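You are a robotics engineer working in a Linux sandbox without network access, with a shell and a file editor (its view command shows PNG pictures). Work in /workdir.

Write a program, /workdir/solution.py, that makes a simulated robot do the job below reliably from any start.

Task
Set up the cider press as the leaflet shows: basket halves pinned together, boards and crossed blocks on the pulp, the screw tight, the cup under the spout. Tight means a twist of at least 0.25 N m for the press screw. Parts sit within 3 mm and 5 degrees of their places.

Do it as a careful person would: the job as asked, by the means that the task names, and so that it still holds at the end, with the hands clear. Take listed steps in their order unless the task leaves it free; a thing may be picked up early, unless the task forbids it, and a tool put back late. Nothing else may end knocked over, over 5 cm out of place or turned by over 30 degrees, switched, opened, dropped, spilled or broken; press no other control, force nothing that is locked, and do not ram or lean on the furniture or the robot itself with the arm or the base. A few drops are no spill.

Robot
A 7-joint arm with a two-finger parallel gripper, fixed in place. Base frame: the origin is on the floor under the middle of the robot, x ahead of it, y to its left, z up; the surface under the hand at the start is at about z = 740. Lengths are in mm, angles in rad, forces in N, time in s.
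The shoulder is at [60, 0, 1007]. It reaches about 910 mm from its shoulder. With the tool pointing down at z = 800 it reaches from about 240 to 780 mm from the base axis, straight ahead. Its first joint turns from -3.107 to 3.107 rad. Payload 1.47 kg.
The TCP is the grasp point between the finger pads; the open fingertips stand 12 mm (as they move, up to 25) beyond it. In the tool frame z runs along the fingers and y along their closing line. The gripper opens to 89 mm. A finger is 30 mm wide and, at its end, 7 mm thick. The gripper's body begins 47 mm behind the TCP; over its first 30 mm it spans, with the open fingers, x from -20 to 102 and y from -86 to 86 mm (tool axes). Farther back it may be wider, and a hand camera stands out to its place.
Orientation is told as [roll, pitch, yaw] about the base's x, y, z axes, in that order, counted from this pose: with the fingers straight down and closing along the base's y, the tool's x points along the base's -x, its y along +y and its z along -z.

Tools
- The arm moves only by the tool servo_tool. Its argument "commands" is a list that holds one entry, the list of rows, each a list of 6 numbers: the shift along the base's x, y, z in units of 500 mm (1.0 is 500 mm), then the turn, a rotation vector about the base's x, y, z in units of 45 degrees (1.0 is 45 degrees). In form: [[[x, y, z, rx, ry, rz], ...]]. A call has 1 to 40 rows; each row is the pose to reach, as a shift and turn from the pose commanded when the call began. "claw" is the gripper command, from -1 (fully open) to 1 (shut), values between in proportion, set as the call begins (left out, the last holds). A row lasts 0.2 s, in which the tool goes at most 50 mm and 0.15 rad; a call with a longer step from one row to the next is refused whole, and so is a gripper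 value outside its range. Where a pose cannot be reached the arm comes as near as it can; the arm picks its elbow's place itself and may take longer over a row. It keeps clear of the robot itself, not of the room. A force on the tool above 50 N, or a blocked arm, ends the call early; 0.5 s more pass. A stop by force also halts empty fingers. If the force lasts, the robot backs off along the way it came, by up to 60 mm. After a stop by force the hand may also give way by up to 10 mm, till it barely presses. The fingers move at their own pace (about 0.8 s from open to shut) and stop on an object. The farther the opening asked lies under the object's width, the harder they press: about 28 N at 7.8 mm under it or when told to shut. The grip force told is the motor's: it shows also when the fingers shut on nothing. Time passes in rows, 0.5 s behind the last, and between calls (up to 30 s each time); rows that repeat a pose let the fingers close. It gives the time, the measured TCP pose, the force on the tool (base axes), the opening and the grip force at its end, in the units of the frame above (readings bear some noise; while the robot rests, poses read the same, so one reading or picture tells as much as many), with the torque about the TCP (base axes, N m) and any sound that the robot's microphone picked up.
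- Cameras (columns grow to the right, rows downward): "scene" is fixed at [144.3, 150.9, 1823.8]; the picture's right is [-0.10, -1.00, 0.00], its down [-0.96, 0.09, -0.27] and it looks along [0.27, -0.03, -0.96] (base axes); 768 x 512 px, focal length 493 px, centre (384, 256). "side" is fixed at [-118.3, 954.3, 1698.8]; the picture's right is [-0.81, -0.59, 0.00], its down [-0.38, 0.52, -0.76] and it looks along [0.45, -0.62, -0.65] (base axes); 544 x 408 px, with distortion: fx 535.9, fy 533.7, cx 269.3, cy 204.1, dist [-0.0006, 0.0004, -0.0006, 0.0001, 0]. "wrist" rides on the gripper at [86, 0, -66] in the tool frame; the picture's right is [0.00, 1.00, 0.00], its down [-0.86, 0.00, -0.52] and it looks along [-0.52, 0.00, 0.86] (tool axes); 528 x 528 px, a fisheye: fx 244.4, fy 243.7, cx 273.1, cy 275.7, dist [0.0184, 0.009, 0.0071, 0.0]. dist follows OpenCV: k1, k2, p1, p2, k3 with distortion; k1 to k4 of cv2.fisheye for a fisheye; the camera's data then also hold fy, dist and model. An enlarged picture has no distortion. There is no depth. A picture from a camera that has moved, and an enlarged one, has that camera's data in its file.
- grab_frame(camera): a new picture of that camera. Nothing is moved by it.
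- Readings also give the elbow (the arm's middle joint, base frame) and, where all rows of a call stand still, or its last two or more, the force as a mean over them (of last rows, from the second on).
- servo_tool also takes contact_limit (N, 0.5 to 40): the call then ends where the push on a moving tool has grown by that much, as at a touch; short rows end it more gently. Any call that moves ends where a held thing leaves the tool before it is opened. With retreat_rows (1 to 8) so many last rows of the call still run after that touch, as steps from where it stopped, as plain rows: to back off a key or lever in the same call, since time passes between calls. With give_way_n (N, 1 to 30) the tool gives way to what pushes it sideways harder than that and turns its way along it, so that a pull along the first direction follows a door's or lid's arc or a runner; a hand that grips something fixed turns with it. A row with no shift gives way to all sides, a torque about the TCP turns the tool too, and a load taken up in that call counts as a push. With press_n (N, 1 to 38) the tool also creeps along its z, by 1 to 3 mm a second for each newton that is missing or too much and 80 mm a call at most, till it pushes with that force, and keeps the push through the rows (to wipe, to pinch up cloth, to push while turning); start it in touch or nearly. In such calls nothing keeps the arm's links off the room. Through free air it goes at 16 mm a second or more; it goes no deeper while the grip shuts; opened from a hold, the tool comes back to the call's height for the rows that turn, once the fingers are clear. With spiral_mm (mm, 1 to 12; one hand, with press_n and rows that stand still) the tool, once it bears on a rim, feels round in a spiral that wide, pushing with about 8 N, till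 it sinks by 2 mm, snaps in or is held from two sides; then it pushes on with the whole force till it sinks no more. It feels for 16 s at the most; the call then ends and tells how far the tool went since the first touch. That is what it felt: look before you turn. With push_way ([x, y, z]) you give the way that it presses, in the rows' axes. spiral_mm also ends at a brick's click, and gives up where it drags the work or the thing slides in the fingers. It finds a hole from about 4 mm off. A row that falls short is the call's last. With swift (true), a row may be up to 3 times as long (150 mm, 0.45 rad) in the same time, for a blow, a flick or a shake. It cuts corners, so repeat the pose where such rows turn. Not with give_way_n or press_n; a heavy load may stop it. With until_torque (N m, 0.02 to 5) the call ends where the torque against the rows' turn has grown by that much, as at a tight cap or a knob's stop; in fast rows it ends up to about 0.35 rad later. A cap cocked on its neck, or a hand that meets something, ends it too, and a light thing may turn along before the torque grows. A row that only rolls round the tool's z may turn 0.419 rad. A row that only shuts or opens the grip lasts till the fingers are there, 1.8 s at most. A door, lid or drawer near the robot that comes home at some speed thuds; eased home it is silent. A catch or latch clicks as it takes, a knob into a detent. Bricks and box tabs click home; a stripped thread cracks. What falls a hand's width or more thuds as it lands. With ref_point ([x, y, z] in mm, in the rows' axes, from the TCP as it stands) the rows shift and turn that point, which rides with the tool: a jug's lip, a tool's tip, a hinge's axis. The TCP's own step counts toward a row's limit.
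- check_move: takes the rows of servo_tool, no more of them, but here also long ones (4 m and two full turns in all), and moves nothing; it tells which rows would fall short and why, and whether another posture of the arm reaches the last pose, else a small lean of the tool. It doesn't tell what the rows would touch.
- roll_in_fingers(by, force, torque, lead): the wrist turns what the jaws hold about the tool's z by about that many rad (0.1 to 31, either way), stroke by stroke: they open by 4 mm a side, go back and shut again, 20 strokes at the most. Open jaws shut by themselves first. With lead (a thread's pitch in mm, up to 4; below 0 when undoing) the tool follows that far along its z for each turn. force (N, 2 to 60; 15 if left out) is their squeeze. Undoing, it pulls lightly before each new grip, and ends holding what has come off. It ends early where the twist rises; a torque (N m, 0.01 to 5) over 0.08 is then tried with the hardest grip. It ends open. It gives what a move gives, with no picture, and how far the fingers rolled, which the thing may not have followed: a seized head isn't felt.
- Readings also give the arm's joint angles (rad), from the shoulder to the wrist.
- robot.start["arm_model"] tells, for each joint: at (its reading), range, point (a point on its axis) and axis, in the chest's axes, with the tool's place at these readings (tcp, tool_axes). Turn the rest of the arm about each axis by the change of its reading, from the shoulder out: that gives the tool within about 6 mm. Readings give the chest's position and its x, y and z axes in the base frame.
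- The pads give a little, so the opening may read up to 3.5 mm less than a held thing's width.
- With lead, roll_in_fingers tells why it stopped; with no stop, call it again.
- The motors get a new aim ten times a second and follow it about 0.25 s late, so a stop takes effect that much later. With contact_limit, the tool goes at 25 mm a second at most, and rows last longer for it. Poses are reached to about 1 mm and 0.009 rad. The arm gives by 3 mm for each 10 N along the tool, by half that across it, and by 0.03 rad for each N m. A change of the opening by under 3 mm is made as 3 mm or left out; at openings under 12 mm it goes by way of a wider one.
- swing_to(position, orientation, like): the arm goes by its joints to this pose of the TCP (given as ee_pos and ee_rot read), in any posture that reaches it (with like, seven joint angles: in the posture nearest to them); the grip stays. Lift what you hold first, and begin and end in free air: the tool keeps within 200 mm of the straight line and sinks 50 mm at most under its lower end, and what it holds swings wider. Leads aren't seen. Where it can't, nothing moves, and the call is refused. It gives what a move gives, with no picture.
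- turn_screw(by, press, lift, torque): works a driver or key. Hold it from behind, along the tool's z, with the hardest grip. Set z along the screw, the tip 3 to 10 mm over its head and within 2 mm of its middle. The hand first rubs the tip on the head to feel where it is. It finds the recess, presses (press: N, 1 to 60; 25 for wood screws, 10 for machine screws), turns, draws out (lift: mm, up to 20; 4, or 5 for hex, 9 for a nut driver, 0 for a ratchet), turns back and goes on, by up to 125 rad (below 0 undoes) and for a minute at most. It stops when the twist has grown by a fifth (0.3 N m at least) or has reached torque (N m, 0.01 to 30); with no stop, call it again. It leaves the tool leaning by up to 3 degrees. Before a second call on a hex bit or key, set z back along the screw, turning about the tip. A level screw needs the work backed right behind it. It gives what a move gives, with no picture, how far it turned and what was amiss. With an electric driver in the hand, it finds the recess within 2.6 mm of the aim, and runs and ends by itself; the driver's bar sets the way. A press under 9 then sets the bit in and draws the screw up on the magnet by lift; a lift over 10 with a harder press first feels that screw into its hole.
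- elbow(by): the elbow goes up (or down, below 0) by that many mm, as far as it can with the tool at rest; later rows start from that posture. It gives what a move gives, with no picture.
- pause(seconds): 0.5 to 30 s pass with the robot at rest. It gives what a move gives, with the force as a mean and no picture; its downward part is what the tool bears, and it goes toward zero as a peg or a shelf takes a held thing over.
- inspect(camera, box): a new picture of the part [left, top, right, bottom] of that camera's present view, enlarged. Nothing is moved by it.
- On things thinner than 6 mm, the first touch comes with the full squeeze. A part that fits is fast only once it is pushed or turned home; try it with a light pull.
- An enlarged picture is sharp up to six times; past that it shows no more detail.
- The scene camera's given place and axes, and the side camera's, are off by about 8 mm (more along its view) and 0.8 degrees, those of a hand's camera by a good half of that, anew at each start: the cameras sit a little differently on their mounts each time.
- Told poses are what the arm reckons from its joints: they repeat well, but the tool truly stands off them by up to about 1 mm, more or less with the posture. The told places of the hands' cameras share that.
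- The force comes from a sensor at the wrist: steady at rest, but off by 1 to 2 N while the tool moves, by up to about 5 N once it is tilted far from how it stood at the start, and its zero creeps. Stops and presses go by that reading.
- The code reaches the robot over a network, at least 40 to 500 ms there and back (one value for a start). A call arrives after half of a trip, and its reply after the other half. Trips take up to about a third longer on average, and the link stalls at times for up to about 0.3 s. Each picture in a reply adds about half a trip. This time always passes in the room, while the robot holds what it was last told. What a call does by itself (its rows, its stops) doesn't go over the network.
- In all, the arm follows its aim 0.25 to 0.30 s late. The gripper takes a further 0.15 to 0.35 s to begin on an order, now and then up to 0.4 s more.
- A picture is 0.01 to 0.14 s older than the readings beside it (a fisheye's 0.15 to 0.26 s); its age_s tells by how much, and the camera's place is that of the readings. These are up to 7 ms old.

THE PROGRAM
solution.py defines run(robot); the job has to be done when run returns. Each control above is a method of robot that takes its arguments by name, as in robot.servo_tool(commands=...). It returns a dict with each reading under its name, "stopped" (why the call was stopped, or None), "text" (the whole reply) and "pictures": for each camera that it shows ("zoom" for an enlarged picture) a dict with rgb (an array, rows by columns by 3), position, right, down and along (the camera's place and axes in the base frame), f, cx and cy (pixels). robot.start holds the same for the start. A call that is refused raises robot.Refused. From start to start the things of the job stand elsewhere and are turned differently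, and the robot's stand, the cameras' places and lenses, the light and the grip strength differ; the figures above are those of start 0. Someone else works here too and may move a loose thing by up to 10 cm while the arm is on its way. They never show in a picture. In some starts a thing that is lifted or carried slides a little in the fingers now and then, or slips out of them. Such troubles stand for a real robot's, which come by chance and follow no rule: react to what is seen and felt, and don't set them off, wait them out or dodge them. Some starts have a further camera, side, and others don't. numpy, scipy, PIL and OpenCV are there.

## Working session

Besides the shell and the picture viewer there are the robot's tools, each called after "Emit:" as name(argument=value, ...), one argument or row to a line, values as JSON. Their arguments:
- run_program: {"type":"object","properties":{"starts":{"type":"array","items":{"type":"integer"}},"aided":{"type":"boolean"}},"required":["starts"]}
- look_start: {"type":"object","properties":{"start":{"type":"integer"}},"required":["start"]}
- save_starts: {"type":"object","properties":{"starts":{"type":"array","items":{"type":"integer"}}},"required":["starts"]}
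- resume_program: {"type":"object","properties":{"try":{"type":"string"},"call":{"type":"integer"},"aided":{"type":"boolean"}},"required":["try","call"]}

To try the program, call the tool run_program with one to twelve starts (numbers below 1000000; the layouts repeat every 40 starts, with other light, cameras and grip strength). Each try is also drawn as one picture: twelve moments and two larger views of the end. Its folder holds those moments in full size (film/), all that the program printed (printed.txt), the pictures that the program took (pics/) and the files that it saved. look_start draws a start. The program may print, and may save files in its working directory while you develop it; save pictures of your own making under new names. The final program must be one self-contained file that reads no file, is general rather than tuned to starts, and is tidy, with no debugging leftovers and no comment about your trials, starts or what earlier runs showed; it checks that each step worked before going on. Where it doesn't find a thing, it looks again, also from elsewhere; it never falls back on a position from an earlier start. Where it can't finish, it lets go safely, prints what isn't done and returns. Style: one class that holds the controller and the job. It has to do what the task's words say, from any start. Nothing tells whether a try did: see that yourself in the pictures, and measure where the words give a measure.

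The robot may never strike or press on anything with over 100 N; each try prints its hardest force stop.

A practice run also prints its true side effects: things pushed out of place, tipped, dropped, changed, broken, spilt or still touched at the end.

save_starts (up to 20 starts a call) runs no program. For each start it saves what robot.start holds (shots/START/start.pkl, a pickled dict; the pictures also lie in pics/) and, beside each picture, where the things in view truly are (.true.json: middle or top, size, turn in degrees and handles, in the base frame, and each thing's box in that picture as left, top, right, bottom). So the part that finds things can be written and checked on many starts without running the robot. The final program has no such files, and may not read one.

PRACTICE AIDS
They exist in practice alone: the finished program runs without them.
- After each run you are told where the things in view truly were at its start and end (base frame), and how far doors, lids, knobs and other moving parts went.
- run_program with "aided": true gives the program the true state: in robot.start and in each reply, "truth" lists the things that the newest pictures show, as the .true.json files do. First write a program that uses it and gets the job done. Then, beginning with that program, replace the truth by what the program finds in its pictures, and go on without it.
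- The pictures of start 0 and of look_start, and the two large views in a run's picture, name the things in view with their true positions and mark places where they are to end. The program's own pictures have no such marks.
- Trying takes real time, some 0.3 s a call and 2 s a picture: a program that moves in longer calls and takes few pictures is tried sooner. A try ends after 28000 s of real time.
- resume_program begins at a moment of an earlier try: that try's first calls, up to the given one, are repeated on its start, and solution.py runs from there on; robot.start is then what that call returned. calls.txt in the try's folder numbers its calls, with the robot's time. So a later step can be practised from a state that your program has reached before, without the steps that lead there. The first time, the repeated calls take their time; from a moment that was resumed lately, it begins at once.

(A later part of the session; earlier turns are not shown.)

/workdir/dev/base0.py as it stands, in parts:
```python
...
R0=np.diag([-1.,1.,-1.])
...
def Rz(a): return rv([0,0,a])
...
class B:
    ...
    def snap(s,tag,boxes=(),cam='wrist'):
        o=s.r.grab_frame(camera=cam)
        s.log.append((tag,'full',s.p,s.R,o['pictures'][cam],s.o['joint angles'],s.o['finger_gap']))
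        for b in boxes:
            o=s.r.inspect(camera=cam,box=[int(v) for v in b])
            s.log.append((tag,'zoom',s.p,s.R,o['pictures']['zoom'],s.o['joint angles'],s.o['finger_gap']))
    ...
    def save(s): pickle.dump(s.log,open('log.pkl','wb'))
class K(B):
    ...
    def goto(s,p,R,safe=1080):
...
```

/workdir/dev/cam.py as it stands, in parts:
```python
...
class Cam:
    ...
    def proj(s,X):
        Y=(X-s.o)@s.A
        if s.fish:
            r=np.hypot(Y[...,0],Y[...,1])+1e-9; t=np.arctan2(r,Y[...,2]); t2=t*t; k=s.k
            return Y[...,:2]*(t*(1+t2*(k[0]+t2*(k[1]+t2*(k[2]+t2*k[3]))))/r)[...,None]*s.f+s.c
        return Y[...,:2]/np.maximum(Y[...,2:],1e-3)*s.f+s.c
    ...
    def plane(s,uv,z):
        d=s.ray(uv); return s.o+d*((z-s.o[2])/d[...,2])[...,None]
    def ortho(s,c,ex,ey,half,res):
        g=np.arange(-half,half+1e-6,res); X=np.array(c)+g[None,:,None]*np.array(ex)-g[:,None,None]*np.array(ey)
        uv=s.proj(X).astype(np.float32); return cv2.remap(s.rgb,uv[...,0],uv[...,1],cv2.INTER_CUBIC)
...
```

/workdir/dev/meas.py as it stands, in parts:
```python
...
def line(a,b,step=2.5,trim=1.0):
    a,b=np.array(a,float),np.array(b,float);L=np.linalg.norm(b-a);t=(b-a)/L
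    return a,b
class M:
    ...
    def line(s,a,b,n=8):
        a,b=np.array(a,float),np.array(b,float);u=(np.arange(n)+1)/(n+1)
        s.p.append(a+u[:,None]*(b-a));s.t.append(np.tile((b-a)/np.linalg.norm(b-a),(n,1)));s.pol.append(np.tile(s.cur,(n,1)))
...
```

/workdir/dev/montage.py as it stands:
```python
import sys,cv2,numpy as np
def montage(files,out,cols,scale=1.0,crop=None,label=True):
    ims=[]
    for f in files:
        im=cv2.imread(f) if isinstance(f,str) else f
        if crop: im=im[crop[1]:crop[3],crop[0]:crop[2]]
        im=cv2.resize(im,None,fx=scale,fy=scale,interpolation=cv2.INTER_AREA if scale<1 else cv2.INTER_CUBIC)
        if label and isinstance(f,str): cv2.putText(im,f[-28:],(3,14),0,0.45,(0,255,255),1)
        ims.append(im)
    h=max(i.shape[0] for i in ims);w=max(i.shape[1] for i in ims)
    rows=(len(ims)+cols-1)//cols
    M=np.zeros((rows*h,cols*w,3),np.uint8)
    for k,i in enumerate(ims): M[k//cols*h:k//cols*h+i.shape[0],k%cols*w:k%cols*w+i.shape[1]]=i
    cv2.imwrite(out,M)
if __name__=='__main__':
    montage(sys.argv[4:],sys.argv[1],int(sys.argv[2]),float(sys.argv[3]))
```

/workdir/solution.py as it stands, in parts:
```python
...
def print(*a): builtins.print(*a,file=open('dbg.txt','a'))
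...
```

View /tmp/m1.png

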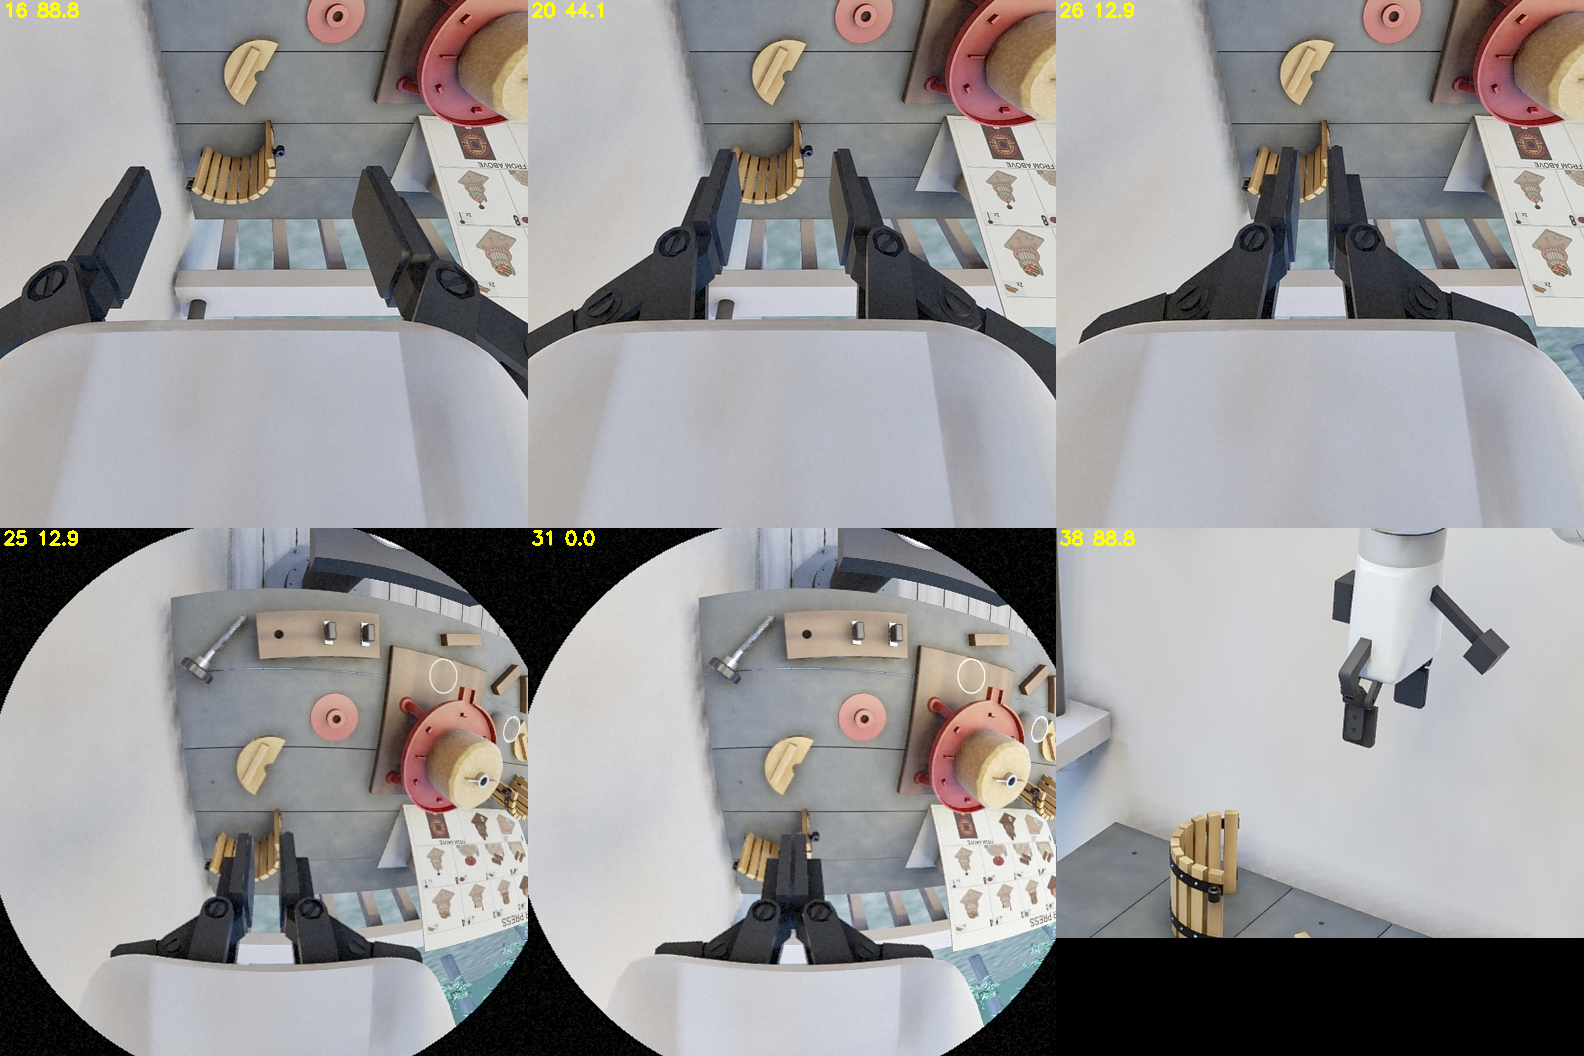

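```bash
cd /workdir
cat > /tmp/a.py <<'E'
import sys; sys.path.insert(0,'dev'); from meas import *
L=pickle.load(open('runs/004_start0/log.pkl','rb')); fix=np.load('dev/fix0.npy')
L6=pickle.load(open('runs/006_start0/log.pkl','rb'))
ims=[]
for k in (Cam(L[2][4],fix),Cam(L6[15][4],fix)):
    im=k.ortho([450,100,740],[0,-1,0],[1,0,0],600,1.6)[:,:,::-1].copy()
    for g in range(-500,1100,100):
        y=int((1050-g)/1.6);cv2.line(im,(0,y),(12,y),(0,255,255));cv2.putText(im,str(g),(14,y+4),0,.4,(0,255,255))
        x=int((700-g)/1.6);cv2.line(im,(x,0),(x,12),(0,255,255));cv2.putText(im,str(g),(x-12,24),0,.4,(0,255,255))
    ims.append(im)
montage(ims,'/tmp/m1.png',2)
k=Cam(L6[25][4],fix); print('wall foot',k.plane([231,20],0),k.plane([229,62],0))
E
python3 /tmp/a.py
```

```text
wall foot [-240.47704186 -373.25381919    0.        ] [ -30.41522602 -382.46812195    0.        ]
```

View /tmp/m1.png

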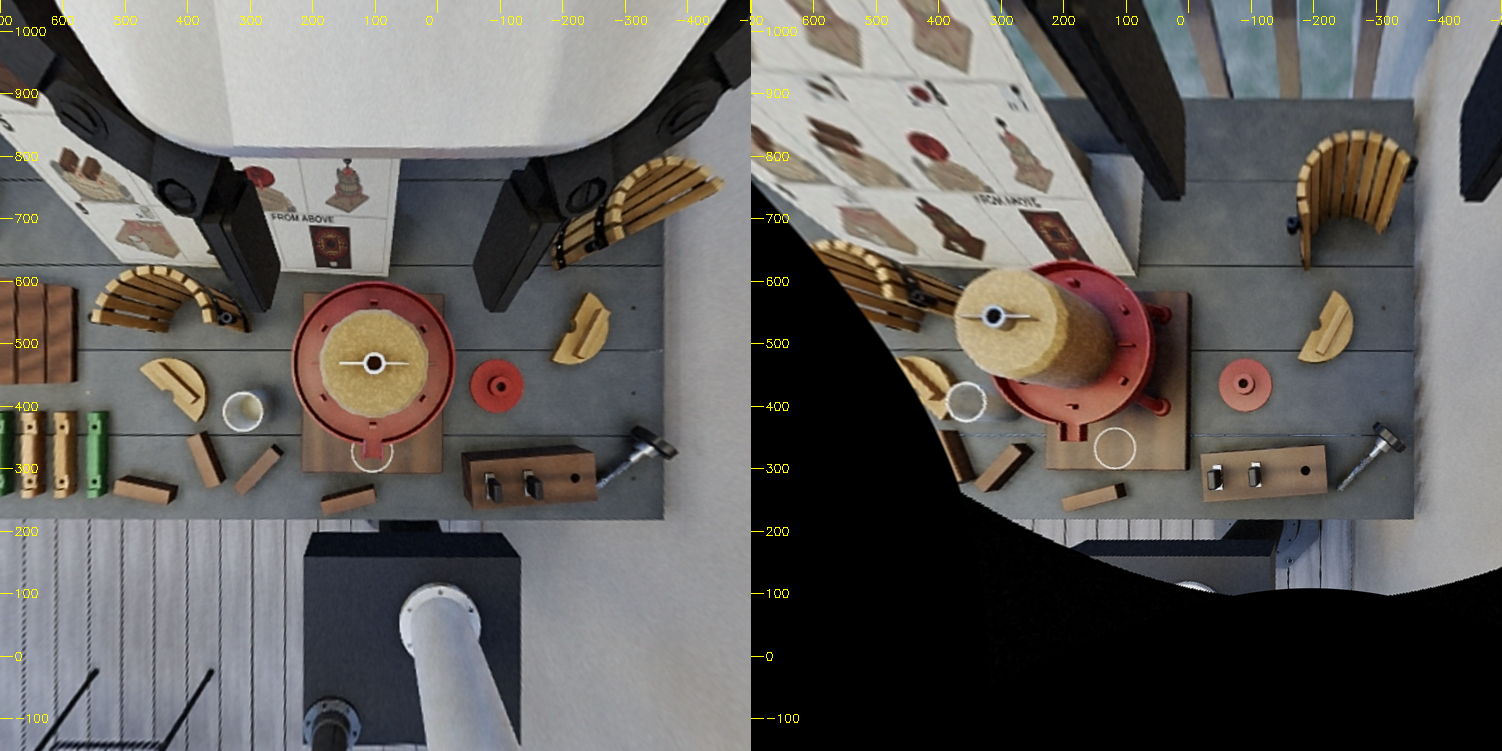

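```bash
cd /workdir
cat dev/base0.py > solution.py; cat >> solution.py <<'E'
import builtins
def print(*a): builtins.print(*a,file=open('dbg.txt','a'))
def run(robot):
    b=K(robot)
    st=[t for t in robot.start['truth'] if t['name']=='press stand'][0]; c=np.array(st['centre'])
    th=0 if c[1]<300 else np.pi/4; Q=Rz(th); u,v,_=Q.T@c
    for dv in (0,330,-240):
        cam=Q@[u-50,v+dv,1197]; az=np.arctan2(cam[1],cam[0]-60); R=Rz(az+.35)@R0
        b.goto(cam-R@[86,0,-67],R); b.snap('survey')
    b.save()
E
```

```text
(no output)
```

```bash
cd /workdir; cat > dev/truth.py <<'E'
import json,numpy as np
def truth(s):
    th=[]
    for c in ('scene','side','wrist'):
        try: t=json.load(open(f'/workdir/shots/{s%40}/pics/000_{c}.true.json'))['things']
        except FileNotFoundError: continue
        for o in t:
            if not any(o['name']==p['name'] and o['centre']==p['centre'] for p in th): th.append(o)
    return th
E
python3 - <<'E'
import sys; sys.path.insert(0,'dev'); from truth import *
import collections
print(collections.Counter(o['name'] for s in range(40) for o in truth(s)))
for s in range(40):
    T=truth(s); st=[o for o in T if o['name']=='press stand'][0]; c=np.array(st['centre'][:2]); th=0 if c[1]<300 else np.pi/4
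    Q=np.array([[np.cos(th),np.sin(th)],[-np.sin(th),np.cos(th)]])
    print(s,(Q@c).round(),[(o['name'][:4],(Q@(o['centre'][:2]-c)).round().astype(int).tolist(),round(o['yaw']-np.degrees(th))) for o in T if o['name'] in('basket half','leaflet') or o['name'] not in 'press stand basket half pressing board pressing block thrust disc locking pin juice cup press screw pin rack'], 'rmax',max(round(np.hypot(o['centre'][0]-60,o['centre'][1])) for o in T if o['name']!='leaflet'),'rmin',min(round(np.hypot(o['centre'][0]-60,o['centre'][1])) for o in T))
E
```

```text
Counter({'pressing block': 160, 'basket half': 80, 'pressing board': 80, 'locking pin': 80, 'press stand': 40, 'thrust disc': 40, 'juice cup': 40, 'press screw': 40, 'pin rack': 27, 'short green log': 11, 'short plain log': 8, 'leaflet': 1})
0 [441. 106.] [('bask', [112, 264], -90), ('bask', [238, -339], -64)] rmax 661 rmin 244
1 [585.  23.] [('bask', [96, 266], -101), ('bask', [219, -225], -209)] rmax 779 rmin 357
2 [548.  18.] [('bask', [63, 264], -92), ('bask', [111, -292], 25), ('shor', [-168, 417], 0), ('shor', [-168, 467], 0)] rmax 659 rmin 260
3 [583. 147.] [('bask', [131, 223], -89), ('bask', [152, -244], -139)] rmax 788 rmin 386
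4 [486. 107.] [('bask', [79, 271], -86), ('bask', [280, -150], -47), ('shor', [-156, 428], 0), ('shor', [-156, 478], 0)] rmax 707 rmin 226
5 [546.  37.] [('bask', [68, 249], -111), ('bask', [125, -287], 54)] rmax 660 rmin 278
6 [558.  41.] [('bask', [132, 266], 112), ('bask', [135, -250], 129)] rmax 701 rmin 306
7 [647.  56.] [('bask', [96, 232], 74), ('bask', [210, -279], 99)] rmax 828 rmin 397
8 [572.  45.] [('bask', [139, 287], 89), ('bask', [222, -305], -49), ('shor', [-93, 441], 0), ('shor', [-92, 491], 0)] rmax 783 rmin 424
9 [625.  49.] [('bask', [119, 324], -62), ('bask', [146, -242], -90), ('shor', [-145, 435], 0), ('shor', [-145, 486], 0)] rmax 815 rmin 393
10 [639. 100.] [('bask', [80, 227], -101), ('bask', [149, -224], -179)] rmax 771 rmin 408
11 [486.  71.] [('bask', [109, 247], -78), ('bask', [170, -336], 7)] rmax 652 rmin 270
12 [668.  49.] [('bask', [119, 304], -106), ('bask', [166, -248], -208)] rmax 843 rmin 416
13 [594. 134.] [('bask', [76, 268], 55), ('bask', [99, -239], -98)] rmax 769 rmin 364
14 [585. -19.] [('bask', [117, 293], -108), ('bask', [95, -266], -80)] rmax 732 rmin 299
15 [574.  52.] [('bask', [151, 255], -96), ('bask', [71, -243], -93), ('shor', [-144, 433], 0)] rmax 767 rmin 345
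16 [576. 150.] [('bask', [117, 323], -112), ('bask', [118, -347], -191)] rmax 829 rmin 344
17 [652.  -7.] [('bask', [67, 315], -76), ('bask', [173, -229], 36)] rmax 806 rmin 410
18 [578. 183.] [('bask', [75, 287], -90), ('bask', [142, -223], 31)] rmax 764 rmin 314
19 [593.  93.] [('bask', [57, 296], -90), ('bask', [121, -250], -19)] rmax 744 rmin 344
20 [650.  37.] [('bask', [83, 273], -73), ('bask', [193, -230], -105)] rmax 814 rmin 396
21 [475. 100.] [('bask', [63, 269], 2), ('bask', [207, -251], 39)] rmax 640 rmin 237
22 [482.  70.] [('bask', [70, 242], -88), ('bask', [195, -221], -37), ('shor', [-152, 415], 0), ('shor', [-152, 465], 0)] rmax 635 rmin 215
23 [629. 164.] [('bask', [97, 293], 86), ('bask', [177, -197], -175)] rmax 847 rmin 399
24 [475.   0.] [('bask', [61, 323], 93), ('bask', [295, -211], 59)] rmax 741 rmin 247
25 [536. 196.] [('bask', [38, 322], -92), ('bask', [294, -221], 55), ('shor', [-156, 439], 0)] rmax 770 rmin 295
26 [483.  86.] [('bask', [101, 322], -94), ('bask', [213, -262], -104)] rmax 664 rmin 240
27 [708.  43.] [('bask', [74, 288], 60), ('bask', [103, -207], -167), ('shor', [-177, 442], 0), ('shor', [-177, 491], 0)] rmax 828 rmin 451
28 [601. 205.] [('bask', [53, 173], 0), ('bask', [129, -249], -224)] rmax 789 rmin 349
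29 [576. 150.] [('bask', [115, 246], -101), ('bask', [177, -196], -19)] rmax 782 rmin 345
30 [609.  88.] [('bask', [54, 259], -84), ('bask', [213, -213], -15), ('shor', [-178, 496], 0), ('shor', [-179, 547], 0)] rmax 784 rmin 368
31 [475. 150.] [('bask', [66, 239], 79), ('bask', [104, -231], -56), ('shor', [-145, 435], 0), ('leaf', [280, 235], -96)] rmax 644 rmin 218
32 [560. 123.] [('bask', [83, 255], -81), ('bask', [125, -262], 75)] rmax 695 rmin 305
33 [484.  99.] [('bask', [108, 231], -84), ('bask', [69, -269], -90)] rmax 626 rmin 251
34 [576. 150.] [('bask', [93, 256], 69), ('bask', [185, -228], 57)] rmax 770 rmin 364
35 [452.  90.] [('bask', [140, 246], -90), ('bask', [247, -166], 121), ('shor', [-122, 445], 0), ('shor', [-122, 495], 0)] rmax 704 rmin 264
36 [529.  54.] [('bask', [90, 344], -93), ('bask', [199, -224], -147)] rmax 689 rmin 268
37 [551. 185.] [('bask', [71, 324], -88), ('bask', [211, -191], 3)] rmax 758 rmin 291
38 [491. 131.] [('bask', [79, 281], -91), ('bask', [215, -198], -98)] rmax 656 rmin 237
39 [472.  78.] [('bask', [63, 223], -86), ('bask', [251, -223], 43)] rmax 679 rmin 233
```

```bash
cd /workdir
cat > /tmp/a.py <<'E'
import sys; sys.path.insert(0,'dev'); from cam import *; from truth import *
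import collections
D=collections.defaultdict(list)
for s in range(40):
    d=pickle.load(open(f'shots/{s}/start.pkl','rb')); k=Cam(d['pictures']['wrist']); im=cv2.GaussianBlur(k.rgb.astype(np.float32),(0,0),1)
    T=truth(s); c=np.array([o for o in T if o['name']=='press stand'][0]['centre'])
    def col(X):
        uv=k.proj(np.array(X,float))
        if np.hypot(*(uv-k.c))>235 or uv[1]>315: return None
        return np.log(im[int(uv[1]+.5),int(uv[0]+.5)]+5)
    g=[col([c[0]+a,c[1]+b,740]) for a in range(-150,151,25) for b in range(-300,301,25) if np.hypot(a,b)>190]; g=np.array([x for x in g if x is not None])
    if len(g)<20: continue
    w=g[:,0]-g[:,2]; ref=np.median(g[w<np.median(w)+.05],0); D['ref'].append([ref[1],ref[0]-ref[2],ref[0]-ref[1]])
    for x in g[w<np.median(w)+.15]: x=x-ref; D['table'].append([x[1],x[0]-x[2],x[0]-x[1]])
    for o in T:
        X=np.array(o['centre'],float); X[2]=o['foot_top_z'][1]; n=o['name']; a=np.radians(o['yaw']+90); e=np.array([np.cos(a),np.sin(a),0])
        if n=='thrust disc': X+=[28,0,-12]
        if n=='press stand': X+=e*30+[25,0,-9]; n='pulp'
        if n=='basket half': X+=28*e+np.cross([0,0,10],e)
        if n=='press screw' and o['tilt']: continue
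        if n=='pin rack': X+=e*25
        x=col(X)
        if x is not None: x=x-ref; D[n].append([x[1],x[0]-x[2],x[0]-x[1]])
np.set_printoptions(precision=2,suppress=True,linewidth=200)
for n,v in D.items(): v=np.array(v); print(n.ljust(16),len(v),'G',np.percentile(v[:,0],[2,15,50,85,98]),'R/B',np.percentile(v[:,1],[2,15,50,85,98]),'R/G',np.percentile(v[:,2],[2,15,50,85,98]))
E
python3 /tmp/a.py; python3 dev/montage.py /tmp/m1.png 4 .75 shots/{3,5,12,17,21,28,33,38}/pics/000_wrist.png
```

```text
ref              37 G [4.41 4.44 4.6  4.7  4.81] R/B [-0.3  -0.2  -0.08 -0.01  0.05] R/G [-0.16 -0.1  -0.03  0.    0.03]
table            2992 G [-0.72 -0.23 -0.    0.17  0.64] R/B [-0.06 -0.02  0.02  0.1   0.19] R/G [-0.03 -0.01  0.01  0.04  0.1 ]
pulp             12 G [0.35 0.38 0.47 0.56 0.59] R/B [0.36 0.43 0.65 0.67 0.68] R/G [0.12 0.15 0.2  0.21 0.23]
pressing board   47 G [-0.04  0.35  0.52  0.63  0.68] R/B [0.45 0.53 0.63 0.79 0.83] R/G [0.16 0.18 0.22 0.26 0.31]
thrust disc      30 G [-0.91 -0.78 -0.68 -0.25 -0.09] R/B [0.63 0.77 1.22 1.39 1.49] R/G [0.66 0.77 1.1  1.25 1.32]
locking pin      59 G [-1.01 -0.79 -0.54 -0.33 -0.07] R/B [-0.    0.03  0.1   0.2   0.45] R/G [0.01 0.03 0.07 0.14 0.25]
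pin rack         26 G [-0.58 -0.45 -0.21 -0.08  0.14] R/B [0.01 0.42 0.55 0.6  0.67] R/G [0.05 0.23 0.29 0.33 0.36]
pressing block   91 G [-0.05  0.08  0.22  0.37  0.49] R/B [0.35 0.47 0.55 0.62 0.73] R/G [0.18 0.23 0.28 0.33 0.38]
press screw      6 G [-0.86 -0.79 -0.66 -0.56 -0.28] R/B [0.01 0.01 0.04 0.12 0.13] R/G [0.02 0.02 0.04 0.08 0.1 ]
juice cup        24 G [-0.18  0.01  0.2   0.45  0.56] R/B [0.1  0.13 0.19 0.35 0.52] R/G [0.03 0.05 0.07 0.13 0.21]
short green log  8 G [0.1  0.43 0.51 0.58 0.59] R/B [0.   0.01 0.04 0.06 0.1 ] R/G [-0.39 -0.37 -0.33 -0.23 -0.16]
short plain log  6 G [0.18 0.27 0.41 0.52 0.59] R/B [0.42 0.47 0.62 0.71 0.79] R/G [0.16 0.2  0.24 0.27 0.33]
basket half      13 G [-0.28  0.06  0.48  0.57  0.69] R/B [0.2  0.28 0.4  0.61 0.91] R/G [0.08 0.11 0.14 0.23 0.36]
```

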